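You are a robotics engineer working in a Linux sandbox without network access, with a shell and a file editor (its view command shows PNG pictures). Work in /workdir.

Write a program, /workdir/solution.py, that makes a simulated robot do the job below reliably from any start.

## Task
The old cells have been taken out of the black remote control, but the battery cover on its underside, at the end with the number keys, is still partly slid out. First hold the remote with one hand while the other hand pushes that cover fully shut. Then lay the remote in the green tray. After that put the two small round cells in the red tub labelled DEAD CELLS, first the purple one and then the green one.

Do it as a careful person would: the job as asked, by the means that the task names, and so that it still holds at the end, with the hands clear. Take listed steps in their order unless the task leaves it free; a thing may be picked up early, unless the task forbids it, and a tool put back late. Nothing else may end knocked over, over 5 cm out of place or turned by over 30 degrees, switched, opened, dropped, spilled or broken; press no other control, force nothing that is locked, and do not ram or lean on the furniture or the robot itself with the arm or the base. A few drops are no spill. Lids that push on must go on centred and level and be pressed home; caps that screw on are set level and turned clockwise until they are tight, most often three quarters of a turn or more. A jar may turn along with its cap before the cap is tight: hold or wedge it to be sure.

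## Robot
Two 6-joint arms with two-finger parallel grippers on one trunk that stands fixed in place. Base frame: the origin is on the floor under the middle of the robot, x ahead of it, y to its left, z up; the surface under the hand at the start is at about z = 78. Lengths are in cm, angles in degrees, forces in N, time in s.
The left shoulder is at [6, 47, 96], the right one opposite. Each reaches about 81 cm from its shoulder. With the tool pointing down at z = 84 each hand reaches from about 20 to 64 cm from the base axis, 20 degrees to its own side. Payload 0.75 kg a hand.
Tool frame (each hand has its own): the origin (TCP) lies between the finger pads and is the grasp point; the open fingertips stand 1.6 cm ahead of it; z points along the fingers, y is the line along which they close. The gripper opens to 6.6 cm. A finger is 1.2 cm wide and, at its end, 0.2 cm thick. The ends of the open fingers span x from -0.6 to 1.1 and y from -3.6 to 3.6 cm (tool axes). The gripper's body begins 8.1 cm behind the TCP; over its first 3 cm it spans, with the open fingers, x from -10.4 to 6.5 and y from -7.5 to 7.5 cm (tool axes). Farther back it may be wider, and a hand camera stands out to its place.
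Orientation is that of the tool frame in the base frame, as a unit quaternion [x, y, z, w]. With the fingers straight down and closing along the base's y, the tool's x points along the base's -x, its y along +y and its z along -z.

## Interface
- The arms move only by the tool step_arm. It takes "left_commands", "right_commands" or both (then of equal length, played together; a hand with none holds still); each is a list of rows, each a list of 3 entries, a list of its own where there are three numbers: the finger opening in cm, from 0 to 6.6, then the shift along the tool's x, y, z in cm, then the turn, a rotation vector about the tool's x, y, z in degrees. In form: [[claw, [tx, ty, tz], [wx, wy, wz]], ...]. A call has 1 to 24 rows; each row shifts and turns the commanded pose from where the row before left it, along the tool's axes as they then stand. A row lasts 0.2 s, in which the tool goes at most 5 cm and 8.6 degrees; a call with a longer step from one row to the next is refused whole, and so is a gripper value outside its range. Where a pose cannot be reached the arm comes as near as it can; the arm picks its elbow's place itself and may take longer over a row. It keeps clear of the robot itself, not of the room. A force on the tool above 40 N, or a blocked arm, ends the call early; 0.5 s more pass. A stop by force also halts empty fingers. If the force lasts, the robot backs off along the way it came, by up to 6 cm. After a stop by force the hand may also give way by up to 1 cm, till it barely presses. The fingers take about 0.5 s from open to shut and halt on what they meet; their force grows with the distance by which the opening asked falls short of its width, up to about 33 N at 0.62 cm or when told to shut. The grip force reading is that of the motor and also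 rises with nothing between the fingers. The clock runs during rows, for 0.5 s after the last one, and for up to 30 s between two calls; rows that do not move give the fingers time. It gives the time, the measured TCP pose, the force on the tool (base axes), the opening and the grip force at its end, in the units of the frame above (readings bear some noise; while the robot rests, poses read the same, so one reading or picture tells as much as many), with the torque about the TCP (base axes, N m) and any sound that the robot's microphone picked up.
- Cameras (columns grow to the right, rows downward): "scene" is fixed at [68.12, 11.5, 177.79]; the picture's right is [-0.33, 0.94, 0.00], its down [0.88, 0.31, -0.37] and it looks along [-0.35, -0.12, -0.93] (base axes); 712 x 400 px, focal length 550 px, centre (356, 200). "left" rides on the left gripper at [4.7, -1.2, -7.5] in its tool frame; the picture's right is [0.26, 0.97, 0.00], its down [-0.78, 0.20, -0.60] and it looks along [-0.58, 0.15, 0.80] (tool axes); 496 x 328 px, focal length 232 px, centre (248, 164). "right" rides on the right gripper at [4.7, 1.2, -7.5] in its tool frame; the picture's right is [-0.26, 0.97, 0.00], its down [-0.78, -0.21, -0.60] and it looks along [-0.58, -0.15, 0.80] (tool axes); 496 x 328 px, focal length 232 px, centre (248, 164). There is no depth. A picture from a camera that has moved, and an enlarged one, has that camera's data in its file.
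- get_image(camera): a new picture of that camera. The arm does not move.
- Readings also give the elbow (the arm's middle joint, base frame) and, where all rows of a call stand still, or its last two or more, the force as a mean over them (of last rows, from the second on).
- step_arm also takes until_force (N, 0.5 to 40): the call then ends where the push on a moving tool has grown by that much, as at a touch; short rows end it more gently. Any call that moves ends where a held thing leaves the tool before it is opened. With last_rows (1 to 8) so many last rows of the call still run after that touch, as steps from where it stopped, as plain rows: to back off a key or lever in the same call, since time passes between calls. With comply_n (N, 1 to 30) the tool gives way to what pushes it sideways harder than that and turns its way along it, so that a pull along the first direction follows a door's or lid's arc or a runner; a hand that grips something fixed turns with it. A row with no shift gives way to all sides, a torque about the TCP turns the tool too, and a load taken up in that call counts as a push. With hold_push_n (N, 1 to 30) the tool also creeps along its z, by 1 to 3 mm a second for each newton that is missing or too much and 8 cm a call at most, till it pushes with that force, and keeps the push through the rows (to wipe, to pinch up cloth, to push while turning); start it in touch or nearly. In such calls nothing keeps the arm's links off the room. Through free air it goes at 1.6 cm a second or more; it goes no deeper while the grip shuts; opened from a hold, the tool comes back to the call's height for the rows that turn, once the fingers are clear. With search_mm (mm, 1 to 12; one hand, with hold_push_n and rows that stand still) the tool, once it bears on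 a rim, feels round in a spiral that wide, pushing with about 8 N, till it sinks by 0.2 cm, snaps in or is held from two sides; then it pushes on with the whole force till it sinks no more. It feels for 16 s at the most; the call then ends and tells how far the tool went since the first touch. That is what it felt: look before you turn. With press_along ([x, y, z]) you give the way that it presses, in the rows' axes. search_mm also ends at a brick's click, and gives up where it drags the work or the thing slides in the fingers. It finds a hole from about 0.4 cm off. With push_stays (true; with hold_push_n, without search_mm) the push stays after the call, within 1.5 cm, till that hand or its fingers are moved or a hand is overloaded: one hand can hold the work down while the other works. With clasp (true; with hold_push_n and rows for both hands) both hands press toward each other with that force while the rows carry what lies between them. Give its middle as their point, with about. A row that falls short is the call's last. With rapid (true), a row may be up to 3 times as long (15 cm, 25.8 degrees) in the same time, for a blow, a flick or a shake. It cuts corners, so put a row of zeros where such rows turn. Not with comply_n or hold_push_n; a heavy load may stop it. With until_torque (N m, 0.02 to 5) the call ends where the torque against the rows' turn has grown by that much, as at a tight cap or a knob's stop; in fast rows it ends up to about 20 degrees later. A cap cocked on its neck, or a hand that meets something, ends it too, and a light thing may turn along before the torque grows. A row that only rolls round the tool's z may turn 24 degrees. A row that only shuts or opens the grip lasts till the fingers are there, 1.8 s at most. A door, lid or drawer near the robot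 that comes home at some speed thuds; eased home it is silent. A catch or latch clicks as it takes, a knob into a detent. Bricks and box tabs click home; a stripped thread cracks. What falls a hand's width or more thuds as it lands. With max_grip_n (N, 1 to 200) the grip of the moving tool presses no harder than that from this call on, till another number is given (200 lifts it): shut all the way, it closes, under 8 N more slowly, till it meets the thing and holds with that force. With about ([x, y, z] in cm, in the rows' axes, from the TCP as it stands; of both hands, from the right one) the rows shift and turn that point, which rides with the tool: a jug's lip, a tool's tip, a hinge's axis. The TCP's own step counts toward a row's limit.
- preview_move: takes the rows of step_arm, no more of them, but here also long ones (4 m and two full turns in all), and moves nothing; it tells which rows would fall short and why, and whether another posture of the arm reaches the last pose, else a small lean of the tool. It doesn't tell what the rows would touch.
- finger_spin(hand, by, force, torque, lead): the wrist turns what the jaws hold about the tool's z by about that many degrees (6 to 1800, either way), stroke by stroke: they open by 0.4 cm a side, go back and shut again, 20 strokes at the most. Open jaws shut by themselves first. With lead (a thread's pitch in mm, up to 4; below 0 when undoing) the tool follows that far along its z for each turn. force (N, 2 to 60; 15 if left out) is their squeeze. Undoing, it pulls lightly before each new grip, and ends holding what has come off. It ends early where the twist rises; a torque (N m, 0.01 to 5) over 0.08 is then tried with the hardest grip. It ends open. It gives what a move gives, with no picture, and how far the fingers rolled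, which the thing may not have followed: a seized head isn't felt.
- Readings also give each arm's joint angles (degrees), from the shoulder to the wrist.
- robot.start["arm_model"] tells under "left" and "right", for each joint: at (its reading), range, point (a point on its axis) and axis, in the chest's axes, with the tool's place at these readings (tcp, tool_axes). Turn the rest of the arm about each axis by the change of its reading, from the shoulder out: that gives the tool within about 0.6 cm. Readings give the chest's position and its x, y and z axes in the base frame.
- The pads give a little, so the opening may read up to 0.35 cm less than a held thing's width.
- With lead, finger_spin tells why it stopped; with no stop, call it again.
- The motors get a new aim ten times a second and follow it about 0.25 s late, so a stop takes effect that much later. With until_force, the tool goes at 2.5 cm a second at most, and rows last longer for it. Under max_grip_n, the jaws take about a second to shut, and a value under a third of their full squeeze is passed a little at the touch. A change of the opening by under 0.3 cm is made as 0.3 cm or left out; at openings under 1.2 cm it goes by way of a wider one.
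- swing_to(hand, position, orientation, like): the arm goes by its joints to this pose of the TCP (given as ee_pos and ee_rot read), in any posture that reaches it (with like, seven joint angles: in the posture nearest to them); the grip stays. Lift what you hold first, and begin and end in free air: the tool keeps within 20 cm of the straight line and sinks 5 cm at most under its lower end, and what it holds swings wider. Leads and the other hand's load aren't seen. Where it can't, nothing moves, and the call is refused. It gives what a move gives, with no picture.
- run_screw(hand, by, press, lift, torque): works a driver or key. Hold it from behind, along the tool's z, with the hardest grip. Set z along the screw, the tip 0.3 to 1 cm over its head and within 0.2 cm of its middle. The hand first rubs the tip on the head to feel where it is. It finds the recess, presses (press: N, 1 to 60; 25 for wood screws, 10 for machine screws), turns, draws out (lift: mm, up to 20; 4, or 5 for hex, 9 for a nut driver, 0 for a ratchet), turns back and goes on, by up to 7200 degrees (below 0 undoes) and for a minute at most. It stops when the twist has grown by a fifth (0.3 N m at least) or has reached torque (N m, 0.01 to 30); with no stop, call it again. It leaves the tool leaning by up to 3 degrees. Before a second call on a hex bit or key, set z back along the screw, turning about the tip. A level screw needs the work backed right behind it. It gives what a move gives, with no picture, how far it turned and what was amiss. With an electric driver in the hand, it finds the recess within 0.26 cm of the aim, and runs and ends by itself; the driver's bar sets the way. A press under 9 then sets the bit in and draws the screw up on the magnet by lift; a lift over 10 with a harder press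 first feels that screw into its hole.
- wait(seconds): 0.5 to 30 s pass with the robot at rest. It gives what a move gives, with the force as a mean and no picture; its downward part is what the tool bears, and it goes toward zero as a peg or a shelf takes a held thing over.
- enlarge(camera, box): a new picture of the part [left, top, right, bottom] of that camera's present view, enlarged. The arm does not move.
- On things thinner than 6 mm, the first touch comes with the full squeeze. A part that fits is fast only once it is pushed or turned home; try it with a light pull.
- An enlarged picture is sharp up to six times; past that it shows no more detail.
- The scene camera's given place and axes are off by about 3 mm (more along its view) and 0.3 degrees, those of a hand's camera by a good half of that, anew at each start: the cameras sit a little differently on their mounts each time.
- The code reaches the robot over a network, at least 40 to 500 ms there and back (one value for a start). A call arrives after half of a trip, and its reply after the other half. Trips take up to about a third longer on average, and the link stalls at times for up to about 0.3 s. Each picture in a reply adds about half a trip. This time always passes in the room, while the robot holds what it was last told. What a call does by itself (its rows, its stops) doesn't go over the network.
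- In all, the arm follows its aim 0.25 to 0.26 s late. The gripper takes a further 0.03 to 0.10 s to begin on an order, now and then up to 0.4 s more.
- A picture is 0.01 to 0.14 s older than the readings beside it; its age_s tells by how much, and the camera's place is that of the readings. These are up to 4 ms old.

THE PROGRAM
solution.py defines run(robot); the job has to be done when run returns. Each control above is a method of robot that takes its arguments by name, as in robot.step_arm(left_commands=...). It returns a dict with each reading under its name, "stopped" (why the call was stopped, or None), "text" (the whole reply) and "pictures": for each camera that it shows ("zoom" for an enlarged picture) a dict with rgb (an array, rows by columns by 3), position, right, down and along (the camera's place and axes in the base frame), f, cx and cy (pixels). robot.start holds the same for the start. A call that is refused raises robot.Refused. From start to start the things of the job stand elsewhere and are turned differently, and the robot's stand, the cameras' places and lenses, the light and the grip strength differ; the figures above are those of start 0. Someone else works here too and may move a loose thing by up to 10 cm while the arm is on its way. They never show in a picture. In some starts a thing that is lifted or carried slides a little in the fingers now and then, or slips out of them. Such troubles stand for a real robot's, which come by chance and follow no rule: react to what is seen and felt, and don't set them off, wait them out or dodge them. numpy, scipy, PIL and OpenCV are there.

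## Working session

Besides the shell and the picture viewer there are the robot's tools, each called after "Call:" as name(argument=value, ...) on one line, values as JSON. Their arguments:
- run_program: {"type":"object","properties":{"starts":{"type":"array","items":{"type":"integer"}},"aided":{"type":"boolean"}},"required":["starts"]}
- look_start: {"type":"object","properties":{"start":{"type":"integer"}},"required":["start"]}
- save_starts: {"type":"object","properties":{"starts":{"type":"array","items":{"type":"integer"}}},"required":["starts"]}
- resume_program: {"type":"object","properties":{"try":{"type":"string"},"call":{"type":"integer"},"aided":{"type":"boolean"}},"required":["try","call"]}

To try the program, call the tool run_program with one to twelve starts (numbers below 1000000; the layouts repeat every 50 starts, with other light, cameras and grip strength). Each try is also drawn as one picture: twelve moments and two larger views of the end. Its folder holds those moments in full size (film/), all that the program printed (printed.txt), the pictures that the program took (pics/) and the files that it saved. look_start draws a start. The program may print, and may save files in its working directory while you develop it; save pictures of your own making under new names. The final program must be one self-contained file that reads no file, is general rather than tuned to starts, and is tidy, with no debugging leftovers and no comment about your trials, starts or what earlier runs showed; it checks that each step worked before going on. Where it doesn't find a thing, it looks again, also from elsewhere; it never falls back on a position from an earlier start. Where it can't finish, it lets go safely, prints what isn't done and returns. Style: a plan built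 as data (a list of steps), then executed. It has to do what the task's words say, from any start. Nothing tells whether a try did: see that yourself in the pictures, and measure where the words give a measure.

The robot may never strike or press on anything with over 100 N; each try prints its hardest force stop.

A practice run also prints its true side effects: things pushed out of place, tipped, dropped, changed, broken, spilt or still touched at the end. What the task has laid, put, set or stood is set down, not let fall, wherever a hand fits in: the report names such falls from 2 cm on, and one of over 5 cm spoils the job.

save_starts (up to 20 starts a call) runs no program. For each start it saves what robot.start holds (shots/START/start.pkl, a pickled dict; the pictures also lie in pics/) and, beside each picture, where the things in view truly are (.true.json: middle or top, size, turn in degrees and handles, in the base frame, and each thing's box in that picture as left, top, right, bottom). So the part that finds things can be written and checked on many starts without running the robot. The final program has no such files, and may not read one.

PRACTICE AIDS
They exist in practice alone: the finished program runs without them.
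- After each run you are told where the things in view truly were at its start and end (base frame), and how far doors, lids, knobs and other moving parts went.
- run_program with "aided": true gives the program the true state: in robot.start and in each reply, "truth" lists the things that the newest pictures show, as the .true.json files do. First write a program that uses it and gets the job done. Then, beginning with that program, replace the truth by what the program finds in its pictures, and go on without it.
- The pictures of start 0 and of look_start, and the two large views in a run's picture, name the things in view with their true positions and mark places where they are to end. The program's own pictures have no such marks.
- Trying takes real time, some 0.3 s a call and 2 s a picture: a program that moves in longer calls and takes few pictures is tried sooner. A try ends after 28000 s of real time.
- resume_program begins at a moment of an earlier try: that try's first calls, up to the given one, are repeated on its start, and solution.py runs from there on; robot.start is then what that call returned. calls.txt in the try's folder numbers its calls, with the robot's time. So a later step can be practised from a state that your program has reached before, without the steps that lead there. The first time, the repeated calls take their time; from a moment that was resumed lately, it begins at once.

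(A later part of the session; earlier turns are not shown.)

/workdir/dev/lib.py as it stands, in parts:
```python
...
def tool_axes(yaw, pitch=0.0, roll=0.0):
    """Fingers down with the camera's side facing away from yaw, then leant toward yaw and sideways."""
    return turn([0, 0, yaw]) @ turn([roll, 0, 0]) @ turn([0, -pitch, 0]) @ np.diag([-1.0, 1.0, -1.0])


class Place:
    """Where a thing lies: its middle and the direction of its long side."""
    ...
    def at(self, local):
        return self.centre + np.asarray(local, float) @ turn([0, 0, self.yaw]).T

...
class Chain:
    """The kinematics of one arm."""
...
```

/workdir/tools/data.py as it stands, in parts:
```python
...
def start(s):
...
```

```bash
cd /workdir; cat src/30_remote.py src/40_things.py
```

```text
# ---------------------------------------------------------------- finding the remote

REMOTE_LENGTH, REMOTE_WIDTH, REMOTE_HEIGHT = 20.6, 5.0, 1.6
REMOTE_STAND = 8.7
COVER_WIDTH = 2.3


def remote_drawing(grid, camera):
    """The remote from above: a dark bar with twelve white keys. A remote's place is the middle of its top,
    and its yaw points to the end with the cover."""
    place, image = grid.place, np.full(grid.size[::-1], 150, np.uint8)
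    top = place.at(box_corners(REMOTE_LENGTH, REMOTE_WIDTH, 0))
    depth = camera[2] - place.centre[2]
    foot = camera + (top - camera) * depth / (depth + 0.8 * REMOTE_HEIGHT)
    grid.fill(image, np.vstack([top, foot]), 50)
    for along in (-5.35, -6.3, -7.25, -8.2):
        for across in (-1.5, 0, 1.5):
            grid.fill(image, place.at(box_corners(0.68, 1.25, 0) + [along, across, 0]), 220)
    return image


def match_remote(view, image, near, angles, reach, step, spread):
    """The best match of the drawing at each of these turns from near, best first."""
    fine, matches = max(0.8, 0.08 / step), []
    for yaw in near.yaw + np.asarray(angles, float):
        place = Place(near.centre, yaw)
        drawing = remote_drawing(Grid(place, REMOTE_LENGTH + 2, REMOTE_WIDTH + 2.5, step), view.position)
        grid = Grid(place, REMOTE_LENGTH + 2 + 2 * reach, REMOTE_WIDTH + 2.5 + 2 * reach, step)
        found = peak(cv2.matchTemplate(detail(grid.take(view, image)[0], fine, spread / step),
                                       detail(drawing, fine, spread / step), cv2.TM_CCOEFF_NORMED))
        if found is not None:
            matches.append((found[1], Place(grid.points(grid.middle + found[0]), yaw)))
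    return sorted(matches, key=lambda match: -match[0])


def find_remote(scene, z):
    """How well the remote is seen with its top at this height, and its place."""
    bright, best = scene.rgb.max(2), (0, None)
    rough = match_remote(scene, cv2.GaussianBlur(bright, (0, 0), 1.2), Place([46, 8, z], 0), np.arange(0, 360, 4), 36, 0.25, 4)
    for _, place in rough[:12]:
        for angles, reach in ((np.arange(-3, 3.1, 1), 1.5), (np.arange(-0.8, 0.9, 0.2), 0.5)):
            score, place = (match_remote(scene, bright, place, angles, reach, 0.07, 0.6) or [(0, place)])[0]
        best = max(best, (score, place), key=lambda match: match[0])
    return best


def remote_sheet(scene, remote):
    grid = Grid(remote, REMOTE_LENGTH + 3, REMOTE_WIDTH + 3, 0.05)
    usable = np.zeros(grid.size[::-1], np.uint8)
    grid.fill(usable, remote.at(box_corners(REMOTE_LENGTH, REMOTE_WIDTH, 0)), 255)
    image, seen = grid.take(scene)
    return Sheet(grid, image, seen & (usable > 127))


def cover_out(view, remote):
    """How far the cover stands out from the remote's end and where its edge's middle is, or None if unseen."""
    step = 0.03
    grid = Grid(Place(remote.at([REMOTE_LENGTH / 2 + 0.6, 0, 0.05 - REMOTE_HEIGHT]), remote.yaw), 4.0, 7.0, step)
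    image, seen = grid.take(view)
    blueness = image[..., 2] - 0.5 * image[..., 0].astype(np.float32)
    level = cv2.GaussianBlur(np.log(blueness.clip(0) + 15), (0, 0), 1.2)
    rise = np.gradient(level, axis=1) * cv2.erode(seen.astype(np.uint8), np.ones((9, 9), np.uint8))
    dark = level < (np.percentile(level[seen], 10) + np.percentile(level[seen], 70)) / 2 if seen.any() else seen
    across, cols = (np.arange(grid.size[1]) - grid.middle[1]) * step, np.arange(grid.size[0])
    best = (0, None, None)
    for slant in np.tan(np.radians(np.arange(-6, 6.1, 1.5))):
        shear = np.float32([[1, slant, -slant * grid.middle[1]], [0, 1, 0]])
        edge = cv2.warpAffine(rise * dark, shear, grid.size, flags=cv2.INTER_LINEAR | cv2.WARP_INVERSE_MAP)
        for middle in np.arange(-0.9, 0.91, 0.1):
            off = across - middle
            cover, one, other = (np.median(edge[rows], axis=0)
                                 for rows in (np.abs(off) < 1.0, np.abs(off - 1.7) < 0.4, np.abs(off + 1.7) < 0.4))
            body = np.minimum(one, other)
            full = edge[np.abs(off) < COVER_WIDTH / 2, cover.argmax()].mean() + edge[np.abs(np.abs(off) - 1.7) < 0.5, body.argmax()].mean()
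            if full > best[0] and min(cover.max(), body.max()) > 0.02:
                ends = [np.average(cols, weights=(p - 0.6 * p.max()).clip(0) * (np.abs(cols - p.argmax()) < 5))
                        for p in (cover, body)]
                best = (full, (ends[0] - ends[1]) * step, grid.points([ends[0] + slant * middle / step, grid.middle[1] + middle / step]))
    return best[1:]


# ---------------------------------------------------------------- finding the tray, the tub and the cells

# hue from, hue to, least saturation
COLOURS = {"cloth": (190, 245, 0.3), "tray": (85, 165, 0.18), "tub": (-6, 20, 0.4),
           "purple": (300, 352, 0.27), "green": (112, 172, 0.27)}
# length, width, height
BINS = {"tray": (26.0, 20.0, 4.0), "tub": (11.0, 9.0, 6.0)}
BIN_FLOOR = TABLE + 0.3
CELL_LENGTH, CELL_RADIUS, CELL_CAP = 4.4, 0.52, 1.05


def colour_mask(rgb, name):
    low, high, saturation = COLOURS[name]
    hsv = cv2.cvtColor(cv2.GaussianBlur(rgb.astype(np.float32) / 255, (0, 0), 0.7), cv2.COLOR_RGB2HSV)
    return ((hsv[..., 0] - low) % 360 < high - low) & (hsv[..., 1] > saturation) & (hsv[..., 2] > 0.12)


def bin_outline(name, place, camera):
    """The outline that a tray or tub shows to a camera, carried to the height of its rim."""
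    length, width, height = BINS[name]
    rim = place.at(np.vstack([box_corners(length, width - 1, 0), box_corners(length - 1, width, 0)]))
    foot = rim - height * UP
    return np.vstack([rim, camera + (foot - camera) * (camera[2] - rim[0, 2]) / (camera[2] - foot[0, 2])])


def find_bin(views, name, near, reach):
    """The place of the rim of the tray or tub within reach of near, or None. Parts of it may be hidden."""
    length, width, height = BINS[name]
    signs = [colour_mask(view.rgb, name).astype(np.float32) - colour_mask(view.rgb, "cloth") for view in views]
    place, score = Place([near[0], near[1], TABLE + height], 0), 0
    for angles, reach, step in ((np.arange(0, 180, 6), reach, 0.4), (np.arange(-90, 90, 6), 2.5, 0.2), (np.arange(-5, 5.1, 1), 1.2, 0.1)):
        found, margin = [], 2 * (1.0 + 0.8 * height)
        for yaw in place.yaw + angles:
            trial, total = Place(place.centre, yaw), 0
            small = Grid(trial, length + margin, width + margin, step)
            large = Grid(trial, length + margin + 2 * reach, width + margin + 2 * reach, step)
            for view, sign in zip(views, signs):
                inside = np.zeros(small.size[::-1], np.uint8)
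                small.fill(inside, bin_outline(name, trial, view.position), 255)
                ring = cv2.dilate(inside, np.ones((2 * int(1.0 / step) + 1,) * 2, np.uint8))
                flat, seen = large.take(view, sign)
                total = total + cv2.matchTemplate(flat * seen, (2 * np.float32(inside) - ring) / 255, cv2.TM_CCORR)
            row, col = np.unravel_index(total.argmax(), total.shape)
            offset = np.array([col, row]) - (np.array(total.shape[::-1]) - 1) / 2
            found.append((total.max() * step ** 2, Place(large.points(large.middle + offset), yaw)))
        score, place = max(found, key=lambda match: match[0])
    return place if score > 0.45 * length * width else None


def find_cells(view, colour, near, reach, floor=TABLE):
    """The places of cells of this colour within reach of near, likeliest first. Their yaw points to the pale cap."""
    step, barrel = 0.06, CELL_LENGTH - CELL_CAP - 0.15
    grid = Grid(Place([near[0], near[1], floor + CELL_RADIUS], 0), 2 * reach, 2 * reach, step)
    share, seen = grid.take(view, colour_mask(view.rgb, colour).astype(np.uint8) * 255)
    blobs = cv2.morphologyEx(((share > 127) & seen).astype(np.uint8), cv2.MORPH_CLOSE, np.ones((5, 5), np.uint8))
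    blobs = cv2.morphologyEx(blobs, cv2.MORPH_OPEN, cv2.getStructuringElement(cv2.MORPH_ELLIPSE, (7, 7)))
    count, labels, stats, _ = cv2.connectedComponentsWithStats(blobs)
    found = []
    for label in range(1, count):
        left, top, wide, high, area = stats[label]
        if not 1.3 < area * step ** 2 < 10:
            continue
        points = grid.points(np.argwhere(labels[top:top + high, left:left + wide] == label)[:, ::-1] + [left, top])
        spread, ways = np.linalg.eigh(np.cov(points[:, :2].T))
        (width, length), centre, axis = np.sqrt(12 * spread), points.mean(0), np.r_[ways[:, 1], 0]
        toward = view.position - centre
        side = toward - axis * (toward @ axis)
        side /= np.linalg.norm(side)
        width *= side[2]
        if not (0.7 * barrel < length < 1.35 * barrel and 0.5 < width < 1.5):
            continue
        ends = [Grid(Place(centre + sign * axis * (length / 2 + 0.5), yaw_of(axis)), 0.6, 0.6, 0.1).take(view)[0]
                for sign in (1, -1)]
        paleness = [float(end[..., :2].min(2).mean()) for end in ends]
        axis = axis if paleness[0] > paleness[1] else -axis
        bulge = np.pi / 4 * CELL_RADIUS * side
        centre = view.hit(view.project(centre), centre[2] + bulge[2]) - bulge + axis * (CELL_CAP - 0.15) / 2
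        found.append((abs(length - barrel) + 2 * abs(width - 2 * CELL_RADIUS), Place(centre, yaw_of(axis))))
    return [place for _, place in sorted(found, key=lambda match: match[0])]
```

```bash
cd /workdir; cat src/50_arm.py dev/e4.py tools/build.sh tools/data.py tools/t_things.py
```

```text
# ---------------------------------------------------------------- moving an arm

JOINTS = [0, 1, 3, 4, 5, 6]
PLAY = np.array([0.16, 1.18, 0.48, 0.22, 0.27, 0.2])    # by so many degrees friction keeps a joint behind its command
OPEN = 6.6


class Chain:
    """The kinematics of one arm."""

    def __init__(self, start, side):
        model, chest = start["arm_model"][side], np.array(start["chest position"], float)
        self.rest, self.limits = np.array(model["at"])[JOINTS], np.array(model["range"])[JOINTS]
        self.points = np.array(model["point"])[JOINTS] + chest
        self.axes = np.array(model["axis"])[JOINTS]
        self.axes /= np.linalg.norm(self.axes, axis=1, keepdims=True)
        self.tcp = np.array(model["tcp"]) + chest
        self.tool = Rotation.from_matrix(np.array(model["tool_axes"]).T).as_matrix()
        self.shoulder = self.points[1]

    def forward(self, angles):
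        """The TCP, the tool's axes and the Jacobian."""
        rotation, shift, axes, points = np.eye(3), np.zeros(3), [], []
        for axis, point, angle in zip(self.axes, self.points, angles - self.rest):
            axes.append(rotation @ axis)
            points.append(rotation @ point + shift)
            rotation = rotation @ turn(axis * angle)
            shift = points[-1] - rotation @ point
        tcp = rotation @ self.tcp + shift
        jacobian = np.vstack([np.radians(np.cross(axes, tcp - np.array(points))).T, np.array(axes).T])
        return tcp, rotation @ self.tool, jacobian

    def inverse(self, position, axes, angles):
        angles = np.array(angles, float)
        for _ in range(40):
            tcp, tool, jacobian = self.forward(angles)
            error = np.r_[position - tcp, turn_vector(axes @ tool.T)]
            if np.abs(error).max() < 2e-3:
                return angles
            step = np.linalg.solve(jacobian.T @ jacobian + 1e-5 * np.eye(6), jacobian.T @ error)
            angles += step * min(1, 15 / np.abs(step).max())
        return None


class Arm:
    """Moves a hand in true poses: it makes up for the joints' friction and for what the readings are off."""

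    def __init__(self, robot, side):
        self.robot, self.side = robot, side
        self.chain = Chain(robot.start, side)
        self.claw = OPEN
        self.lead = np.zeros(6)                             # commanded less measured joint angles
        self.shift, self.twist = np.zeros(3), np.eye(3)     # from the pose as read to the true one
        self.note(robot.start)

    def note(self, reply):
        self.reply = reply
        self.read_position = np.array(reply[self.side + "_ee_pos"], float)
        self.read_axes = Rotation.from_quat(reply[self.side + "_ee_rot"]).as_matrix()
        self.width = reply[self.side + "_width"]
        rough = np.array(reply[self.side + "_joint angles"], float)[JOINTS]
        fine = self.chain.inverse(self.read_position, self.read_axes, rough)
        self.angles = rough if fine is None else fine

    def follow(self, reply):
        """Takes readings from a call that did not command this arm."""
        command = self.angles + self.lead
        self.note(reply)
        self.lead = command - self.angles

    @property
    def position(self):
        return self.read_position + self.shift

    @property
    def axes(self):
        return self.read_axes @ self.twist

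    def solve(self, position, axes, near=None):
        """Joint angles for a true pose, or None where the arm cannot take it with ease."""
        position, axes = position - self.shift, axes @ self.twist.T
        wrist = position - 20 * axes[:, 2] - self.chain.shoulder
        if np.linalg.norm(wrist) > 60:
            return None
        if near is None:
            sign = -self.chain.axes[0][2]
            near = [-sign * yaw_of(wrist), 30, 70, 0, 65, sign * wrap(yaw_of(axes[:, 1]) - 90 - yaw_of(wrist))]
        angles = self.chain.inverse(position, axes, near)
        low, high = self.chain.limits.T
        return angles if angles is not None and (angles > low + 3).all() and (angles < high - 3).all() else None

    def line(self, position, axes=None, pace=2.0, **options):
        """Moves straight, pace cm a row."""
        start, start_axes = self.position, self.axes
        change = np.zeros(3) if axes is None else turn_vector(start_axes.T @ axes)
        count = int(np.ceil(max(np.linalg.norm(position - start) / pace, np.linalg.norm(change) / (2.5 * pace), 1)))
        path = [self.angles]
        for share in np.arange(1, count + 1) / count:
            path.append(self.solve(start + share * (position - start), start_axes @ turn(share * change), path[-1]))
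            if path[-1] is None:
                raise Trouble(f"the {self.side} hand cannot reach there")
        return self.play(path, **options)

    def swing(self, angles, pace=4.0, **options):
        """Moves by the joints, easing in and out."""
        if angles is None:
            raise Trouble(f"the {self.side} hand cannot reach there")
        distance = np.linalg.norm(self.chain.forward(angles)[0] - self.read_position)
        count = int(np.ceil(1.4 * max(distance / pace, np.abs(angles - self.angles).max() / (2 * pace), 1)))
        shares = (1 - np.cos(np.linspace(0, np.pi, count + 1))) / 2
        return self.play([self.angles + share * (angles - self.angles) for share in shares], **options)

    def play(self, path, claw=None, touch=False, rest=1, **options):
        """Runs along joint angles. With touch, the hand is expected to be held back by something."""
        self.claw = self.claw if claw is None else float(claw)
        lead, turning, commands = self.lead.copy(), path[0].copy(), [path[0] + self.lead]
        for angles in path[1:]:
            moving = np.abs(angles - turning) > 0.08
            lead = np.where(moving, np.sign(angles - turning) * PLAY, lead.clip(-PLAY, PLAY))
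            turning = np.where(moving, angles, turning)
            commands.append(angles + lead)
        stopped = self.send(commands, rest, **options)
        self.lead = commands[-1] - self.angles
        if stopped:
            self.lead = np.zeros(6)
        elif not touch:
            moved = np.abs(self.angles - path[0]) > 0.3
            self.lead = np.where(moved, lead, self.lead.clip(-PLAY, PLAY))
        return stopped

    def send(self, commands, rest, **options):
        """Sends commanded joint angles as rows. Returns why they were cut short, if they were."""
        rows, poses = [], [self.chain.forward(angles)[:2] for angles in commands]
        for (start, axes), (end, end_axes) in zip(poses, poses[1:]):
            change = turn_vector(axes.T @ end_axes)
            count = int(np.ceil(max(np.linalg.norm(end - start) / 4.8, np.linalg.norm(change) / 8.4, 1e-6)))
            for index in range(count):
                shift = (axes @ turn(change * index / count)).T @ (end - start) / count
                rows.append([self.claw, shift.tolist(), (change / count).tolist()])
        rows += [[self.claw, [0, 0, 0], [0, 0, 0]]] * rest
        for first in range(0, len(rows), 24):
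            self.note(self.robot.step_arm(**{self.side + "_commands": rows[first:first + 24]}, **options))
            if self.reply["stopped"] or "out of reach" in self.reply["text"]:
                return self.reply["stopped"] or "out of reach"
        return None

    def grip(self, claw, rest=4, **options):
        self.claw = float(claw)
        command = self.angles + self.lead
        stopped = self.send([command], rest, **options)
        self.lead = command - self.angles
        return stopped

    def look(self, sheets, least=10):
        """Takes a picture and learns the hand's true pose from it. Returns it with the patches that agreed."""
        view = View.of(self.robot.get_image(camera=self.side))
        guess = np.r_[self.shift, turn_vector(self.axes @ self.read_axes.T)]
        fix, agreed = register(view, self.read_position, sheets, guess)
        if agreed.sum() < least or np.abs(fix[:3]).max() > 3 or np.linalg.norm(fix[3:]) > 14:
            fix, agreed = guess, agreed * 0
        self.shift, self.twist = fix[:3], self.read_axes.T @ turn(fix[3:]) @ self.read_axes
        return view.moved(self.read_position, fix), agreed
import pickle
np.set_printoptions(precision=2, suppress=True, linewidth=200)
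class Spy:
    def __init__(s,robot): s.r=robot; s.start=robot.start; s.log=[]; s.Refused=robot.Refused
    def __getattr__(s,n):
        def f(**kw):
            r=getattr(s.r,n)(**kw); s.log.append((n,kw,r))
            for k in r:
                if 'sound' in k or 'hear' in k: print('   SOUND',k,r[k])
            return r
        return f
def survey(robot):
    whole=View.of(robot.get_image(camera='scene'))
    return stitch(whole,[View.of(robot.enlarge(camera='scene',box=[i*228,j*128,i*228+256,j*128+144])) for i in range(3) for j in range(3)])
def run(robot):
    robot=Spy(robot)
    L,R=Arm(robot,'left'),Arm(robot,'right')
    def tr():
        T={t['name']:t for t in robot.log[-1][2].get('truth',[])}
        return (T.get('remote control',{}).get('centre'),T.get('remote control',{}).get('yaw'),T.get('remote control',{}).get('tilt'),T.get('remote battery cover',{}).get('now'))
    def show(tag,a,goal,ax,n=''):
        print(tag,a.side[0],'err',a.position-goal,turn_vector(a.axes@ax.T),'sh',a.shift,'F',a.reply[a.side+'_contact_force'],'w',a.width,a.reply['stopped'],n,*tr())
    for a in (L,R): a.swing(np.array([80,-15,100,0,95,0.]))
    scene=survey(robot); cloth=cloth_sheet(scene)
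    sc,rem=find_remote(scene,88.3); sheets=[cloth,remote_sheet(scene,rem)]; print(sc,rem.centre,rem.yaw)
    ax=tool_axes(rem.yaw,25); G=rem.at([-0.4,0,0.15])
    L.swing(L.solve(G+[0,5,10],ax)); show('pre',L,G+[0,5,10],ax,L.look(sheets)[1])
    for h in (6,2.5,0):
        g=G+[0,0,h]; L.line(g,ax); show('h%s'%h,L,g,ax,L.look(sheets)[1])
    L.grip(0,rest=6); show('grip',L,g,ax,L.look(sheets)[1]); print(L.reply['left_grip_force'])
    ar=tool_axes(rem.yaw,-28); u=-heading(rem.yaw)
    C=rem.at([10.3+1.5,0,-1.55])-ar@[0.8,0,0.8]
    R.swing(R.solve(C-4*u+[0,0,9],ar),claw=0); show('pre',R,C-4*u+[0,0,9],ar,R.look(sheets)[1])
    for g in (C-2*u+[0,0,3],C-1.2*u):
        R.line(g,ar); show('app',R,g,ar,R.look(sheets)[1])
    path=R.angles
    for d in (0,.5,1,1.5,2,2.5,3,4,5,6,7):
        g=C+d*u; q=R.solve(g,ar,R.angles)
        lead=np.sign(q-path)*PLAY if d==0 else lead
        R.send([R.angles+R.lead,q+lead],1); R.lead=q+lead-R.angles; path=q
        rep=R.reply; L.follow(rep)
        show('push%s'%d,R,g,ar,R.look(sheets[:1])[1]); print('      L',L.position-G,rep['left_contact_force'],rep['left_width'])
        if tr()[3] is not None and tr()[3]<0.03: print(rep['text']); break
    g=R.position-2*u+[0,0,1]; R.line(g,ar); L.follow(R.reply); show('back',R,g,ar,R.look(sheets[:1])[1]);  print('      L',L.position-G)
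    pickle.dump(robot.log,open('log.pkl','wb'))
#!/bin/bash
cd /workdir
cat $(ls src/*.py | sort) > dev/lib.py
if [ "$1" = final ]; then cp dev/lib.py solution.py; elif [ -n "$1" ]; then cat dev/lib.py "$@" > solution.py; fi
import sys,pickle,json,numpy as np
sys.path.insert(0,'dev'); sys.path.insert(0,'tools')
np.set_printoptions(precision=2, suppress=True, linewidth=200)
def start(s):
    d=pickle.load(open(f'shots/{s}/start.pkl','rb')); T={}; cells={}
    for c in ['scene','left','right']:
        for t in json.load(open(f'shots/{s}/pics/000_{c}.true.json'))['things']:
            if 'triple' in t['name']: cells[tuple(t['centre'])]=t
            else: T[t['name']]=t
    cs=sorted(cells.values(),key=lambda t:t['centre'][0]); T['green'],T['purple']=cs[0],cs[-1]
    return d,T
import sys,time; sys.path.insert(0,'tools')
from data import *
from lib import *
E={}
for s in range(40):
    d,T=start(s); v=stitch(View.of({'pictures':{'s':d['pictures']['scene']}}),[]); out=[]
    t=time.time()
    for n,tn,near,reach in (('tray','ready tray',(44,28),28),('tub','dead cell tub',(42,-30),27)):
        p=find_bin([v],n,near,reach); t0=T[tn]; c=np.array(t0.get('centre',t0.get('top')))
        if p is None: out.append(n+' none'); continue
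        e=np.r_[(p.centre-c)[:2],wrap(p.yaw-t0['yaw']-(90 if n=='tray' else 0),180)]; E.setdefault(n,[]).append(e)
        if np.abs(e[:2]).max()>1.2 or abs(e[2])>6: out.append(f'{n} {e}')
    for n in ('purple','green'):
        P=find_cells(v,n,(52,-22),30)
        if not P: out.append(n+' none'); continue
        p=P[0]; e=np.r_[(p.centre-T[n]['centre'])[:2],wrap(p.yaw-T[n]['yaw'])]; E.setdefault(n,[]).append(e)
        if np.abs(e[:2]).max()>1.2 or abs(e[2])>8 or len(P)>1: out.append(f'{n} {e} {len(P)}')
    if out: print(s,*out)
print(time.time()-t)
for k,e in E.items(): print(k,np.median(e,0),np.median(np.abs(e),0))
```

View /workdir/start0/pics/000_scene.png

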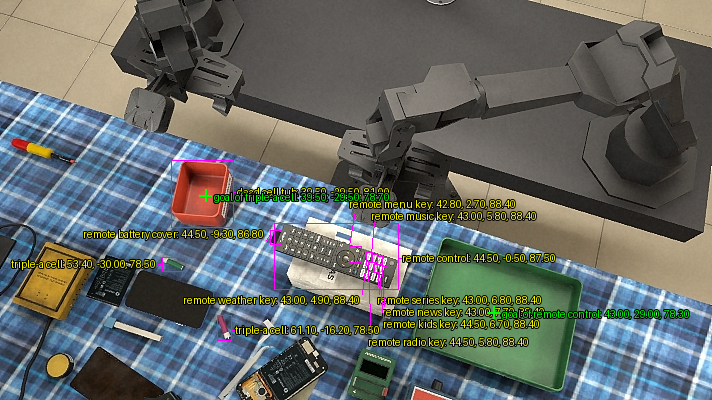

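```bash
cd /workdir; cat runs/007_start0/printed.txt | cut -c1-220; ls runs/007_start0; python -c "
import json
for t in json.load(open('shots/0/pics/000_scene.true.json'))['things']: print(t)
" | cut -c1-260
```

```text
0.5244061350822449 [44.77 -0.36 88.3 ] 270.2
pre l err [ 0.48  0.14 -1.45] [ 3.68  0.16 -0.01] sh [ 0.43  0.2  -0.39] F [-18.8, 14.6, -3.6] w 6.59 None [31 19] [44.5, -0.5, 87.5] 0.0 0 1.5
h6 l err [-0.12 -0.08 -0.14] [-0.   -0.06 -0.37] sh [ 0.38  0.16 -0.49] F [-18.2, 18.7, -1.9] w 6.59 None [31 21] [44.5, -0.5, 87.5] 0.0 0 1.5
h2.5 l err [ 0.02 -0.05 -0.05] [ 0.06 -0.04 -0.12] sh [ 0.35  0.14 -0.44] F [3.5, -3.0, 5.1] w 6.59 None [21 45] [44.5, -0.5, 87.5] 0.0 0 1.5
h0 l err [0.02 0.07 0.12] [ 0.1  -0.02 -0.3 ] sh [ 0.3   0.14 -0.44] F [2.9, -3.1, 6.9] w 6.59 None [11 71] [44.5, -0.5, 87.5] 0.0 0 1.5
grip l err [0.12 0.08 0.12] [-0.54  0.07 -0.16] sh [ 0.28  0.2  -0.42] F [9.1, -5.9, 8.2] w 4.96 None [11 72] [44.5, -0.5, 87.5] 0.0 0 1.5
33.2
pre r err [ 0.41  0.83 -1.11] [-1.06  0.39  0.11] sh [ 0.38  0.54 -0.42] F [-11.7, -6.3, 0.4] w 0.0 None [74  3] [44.5, -0.6, 87.5] 0.0 0 1.5
app r err [-0.15 -0.07 -0.16] [-0.61  0.44  0.26] sh [ 0.31  0.53 -0.41] F [3.4, 0.6, 6.3] w 0.0 None [92  3] [44.5, -0.6, 87.5] 0.0 0 1.5
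app r err [-0.01 -0.09  0.08] [-0.06 -0.08 -0.48] sh [ 0.3   0.52 -0.37] F [4.2, 0.3, 6.3] w 0.0 None [105   3] [44.5, -0.6, 87.5] 0.0 0 1.5
push0 r err [-0.01 -0.12 -0.03] [0.48 0.21 0.61] sh [ 0.29  0.47 -0.42] F [-14.1, -9.0, 0.3] w 0.0 None [91] [44.5, -0.6, 87.5] 0.0 0 1.5
      L [0.11 0.05 0.13] [2.2, -2.2, 6.7] 4.96
push0.5 r err [ 0.02 -0.21  0.01] [0.09 0.19 0.5 ] sh [ 0.31  0.48 -0.43] F [-12.1, -9.4, 1.3] w 0.0 None [91] [44.5, -0.6, 87.5] 0.0 0 1.28
      L [0.1  0.05 0.13] [2.7, -1.4, 6.0] 4.96
push1 r err [-0.1  -0.07 -0.05] [-0.06  0.14  0.66] sh [ 0.29  0.51 -0.42] F [-13.7, -10.4, 1.1] w 0.0 None [86] [44.5, -0.6, 87.5] 0.0 0 0.7
      L [0.1  0.05 0.12] [2.0, -2.0, 6.8] 4.96
push1.5 r err [ 0.03 -0.2  -0.08] [-0.08  0.06  0.54] sh [ 0.31  0.49 -0.41] F [-16.3, -12.4, 0.9] w 0.0 None [81] [44.5, -0.5, 87.5] 0.0 0 0.34
      L [0.13 0.08 0.12] [3.1, -1.6, 5.6] 4.96
push2 r err [ 0.17 -0.48 -0.09] [-0.3  -0.09  0.34] sh [ 0.29  0.5  -0.41] F [-16.7, -14.4, 2.1] w 0.0 None [82] [44.6, -0.4, 87.5] 1.0 0 0.23
      L [0.24 0.18 0.11] [1.1, 0.7, 7.6] 4.96
   SOUND heard click
push2.5 r err [ 0.29 -0.57 -0.1 ] [-0.52 -0.18  0.18] sh [ 0.25  0.51 -0.4 ] F [-15.9, -17.0, 3.5] w 0.0 None [78] [44.8, -0.3, 87.5] 1.0 0 -0.0
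      L [0.4  0.34 0.13] [1.0, 1.5, 6.7] 4.96
t: 49.4
left_ee_pos: [44.89, 0.18, 89.0]
left_ee_rot: [0.676, 0.696, -0.177, 0.168]
left_contact_force: [1.0, 1.5, 6.7]
left_wrist_torque: [-0.28, 0.02, 0.18]
left_width: 4.96
left_grip_force: 32.9
left_joint angles: [43.8, 43.3, 0.0, 60.5, 23.9, 58.5, -54.1]
left_elbow: [24.01, 29.8, 113.78]
right_ee_pos: [44.85, -11.82, 87.38]
right_ee_rot: [0.684, 0.686, 0.173, -0.177]
right_contact_force: [-15.9, -17.0, 3.5]
right_wrist_torque: [0.18, -0.07, -0.12]
right_width: 0.0
right_grip_force: 25.6
right_joint angles: [33.3, 29.9, 0.0, 88.1, 31.9, 50.1, 104.8]
right_elbow: [22.79, -36.03, 119.01]
right joints allow a turn about the tool's z of: [70.0, -280.0]
chest position: [-0.02, -0.01, 96.01]
chest axes: [[1.0, 0.0, 0.0002], [0.0, 1.0, 0.0], [-0.0002, 0.0, 1.0]]
heard: click
back r err [-0.    0.08 -0.01] [0.47 0.24 0.43] sh [ 0.29  0.5  -0.44] F [14.9, 9.7, -5.2] w 0.0 None [87] [44.8, -0.3, 87.5] 1.0 0 0.0
      L [0.41 0.35 0.14]
calls.txt
film
film.png
log.pkl
pics
printed.txt
solution.py
{'name': 'remote control', 'centre': [44.5, -0.5, 87.5], 'size': [5.0, 20.6, 1.6], 'yaw': 0.0, 'tilt': 0, 'foot_top_z': [86.7, 88.3], 'box': [274, 223, 398, 289]}
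{'name': 'remote battery cover', 'centre': [44.5, -9.3, 86.8], 'handles': [[44.5, -7.5, 86.7]], 'moves': 'slides', 'axis': [0.0, -1.0, 0.0], 'now': 1.5, 'shut_open': [0.0, 5.0], 'box': [270, 230, 281, 244]}
{'name': 'ready tray', 'top': [43.0, 29.0, 78.3], 'size': [18.8, 24.8], 'yaw': 0.0}
{'name': 'triple-a cell', 'centre': [61.1, -16.2, 78.5], 'size': [4.4, 1.0, 1.0], 'yaw': 45.0, 'tilt': 0, 'foot_top_z': [78.0, 79.0], 'box': [217, 315, 231, 340]}
{'name': 'dead cell tub', 'centre': [39.5, -29.5, 81.0], 'size': [11.0, 9.0, 6.0], 'yaw': -166.0, 'tilt': 0, 'foot_top_z': [78.0, 84.0], 'box': [171, 160, 233, 227]}
{'name': 'triple-a cell', 'centre': [53.4, -30.0, 78.5], 'size': [4.4, 1.0, 1.0], 'yaw': -95.0, 'tilt': 0, 'foot_top_z': [78.0, 79.0], 'box': [162, 257, 185, 271]}
{'name': 'remote music key', 'centre': [43.0, 5.8, 88.4], 'handles': [[43.0, 5.8, 88.4]], 'moves': 'slides', 'axis': [0.0, 0.0, -1.0], 'now': -0.0, 'shut_open': [0.0, 0.1], 'box': [371, 254, 377, 262]}
{'name': 'remote series key', 'centre': [43.0, 6.8, 88.4], 'handles': [[43.0, 6.8, 88.4]], 'moves': 'slides', 'axis': [0.0, 0.0, -1.0], 'now': -0.0, 'shut_open': [0.0, 0.1], 'box': [377, 256, 382, 264]}
{'name': 'remote weather key', 'centre': [43.0, 4.9, 88.4], 'handles': [[43.0, 4.9, 88.4]], 'moves': 'slides', 'axis': [0.0, 0.0, -1.0], 'now': -0.0, 'shut_open': [0.0, 0.1], 'box': [366, 252, 372, 261]}
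{'name': 'remote red key', 'centre': [42.8, 3.7, 88.4], 'handles': [[42.8, 3.7, 88.4]], 'moves': 'slides', 'axis': [0.0, 0.0, -1.0], 'now': -0.0, 'shut_open': [0.0, 0.1]}
{'name': 'remote news key', 'centre': [43.0, 7.7, 88.4], 'handles': [[43.0, 7.7, 88.4]], 'moves': 'slides', 'axis': [0.0, 0.0, -1.0], 'now': -0.0, 'shut_open': [0.0, 0.1], 'box': [382, 257, 387, 266]}
{'name': 'remote power key', 'centre': [42.9, 8.9, 88.4], 'handles': [[42.9, 8.9, 88.4]], 'moves': 'slides', 'axis': [0.0, 0.0, -1.0], 'now': -0.0, 'shut_open': [0.0, 0.1]}
{'name': 'remote menu key', 'centre': [42.8, 2.7, 88.4], 'handles': [[42.9, 2.7, 88.4]], 'moves': 'slides', 'axis': [0.0, 0.0, -1.0], 'now': -0.0, 'shut_open': [0.0, 0.1], 'box': [349, 246, 361, 262]}
{'name': 'remote green key', 'centre': [43.9, 3.7, 88.4], 'handles': [[43.9, 3.7, 88.4]], 'moves': 'slides', 'axis': [0.0, 0.0, -1.0], 'now': -0.0, 'shut_open': [0.0, 0.1]}
{'name': 'remote radio key', 'centre': [44.5, 5.8, 88.4], 'handles': [[44.5, 5.8, 88.4]], 'moves': 'slides', 'axis': [0.0, 0.0, -1.0], 'now': -0.0, 'shut_open': [0.0, 0.1], 'box': [368, 262, 374, 271]}
{'name': 'remote kids key', 'centre': [44.5, 6.7, 88.4], 'handles': [[44.5, 6.7, 88.4]], 'moves': 'slides', 'axis': [0.0, 0.0, -1.0], 'now': -0.0, 'shut_open': [0.0, 0.1], 'box': [373, 264, 379, 272]}
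```

```bash
cd /workdir; tools/build.sh; cat > /tmp/a.py <<'E'
import sys; sys.path.insert(0,'tools')
from data import *
from lib import *
from collections import Counter
C=Counter()
for s in range(40):
    d,T=start(s); c=T['remote control']['centre']; C[(c[0],c[1],c[2],T['remote battery cover']['now'])]+=1
for k,v in sorted(C.items()):
    rem=Place([k[0],k[1],88.3],270); ax=tool_axes(270,25); G=rem.at([-0.4,0,0.15])
    w=lambda p,ax,sh: np.linalg.norm(p-20*ax[:,2]-sh)
    ar=tool_axes(270,-28); Cc=rem.at([9.3,0,-1.55])-ar@[.8,0,.8]
    print(k,v,'L %.1f %.1f %.1f'%(w(G,ax,[6,47,96]),w(G+[0,0,6],ax,[6,47,96]),w(G+[0,5,10],ax,[6,47,96])),'R %.1f %.1f'%(w(Cc,ar,[6,-47,96]),w(Cc+[0,-6.5,9],ar,[6,-47,96])))
print(Chain(d,'right').limits, Chain(d,'right').shoulder)
E
python /tmp/a.py
```

```text
(39.5, -0.5, 87.5, 1.5) 8 L 52.2 53.8 51.7 R 43.7 43.0
(39.5, 4.5, 87.5, 1.5) 7 L 48.6 50.3 48.6 R 47.0 45.5
(39.5, 9.5, 87.5, 1.5) 7 L 45.3 47.1 45.9 R 50.5 48.5
(44.5, -5.5, 87.5, 1.5) 1 L 59.2 60.5 58.3 R 45.1 45.0
(44.5, -0.5, 87.5, 1.5) 3 L 55.6 57.0 55.1 R 47.7 47.0
(44.5, 4.5, 87.5, 1.5) 9 L 52.2 53.8 52.2 R 50.6 49.3
(44.5, 9.5, 87.5, 1.5) 2 L 49.1 50.8 49.6 R 53.9 52.1
(49.5, -0.5, 87.5, 1.5) 2 L 59.1 60.5 58.7 R 51.8 51.1
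(49.5, 4.5, 87.5, 1.5) 1 L 56.0 57.4 56.0 R 54.5 53.3
[[-175.  175.]
 [-104.   70.]
 [   2.  178.]
 [-175.  175.]
 [-105.  126.]
 [-175.  175.]] [  6.   -47.01  96.  ]
```

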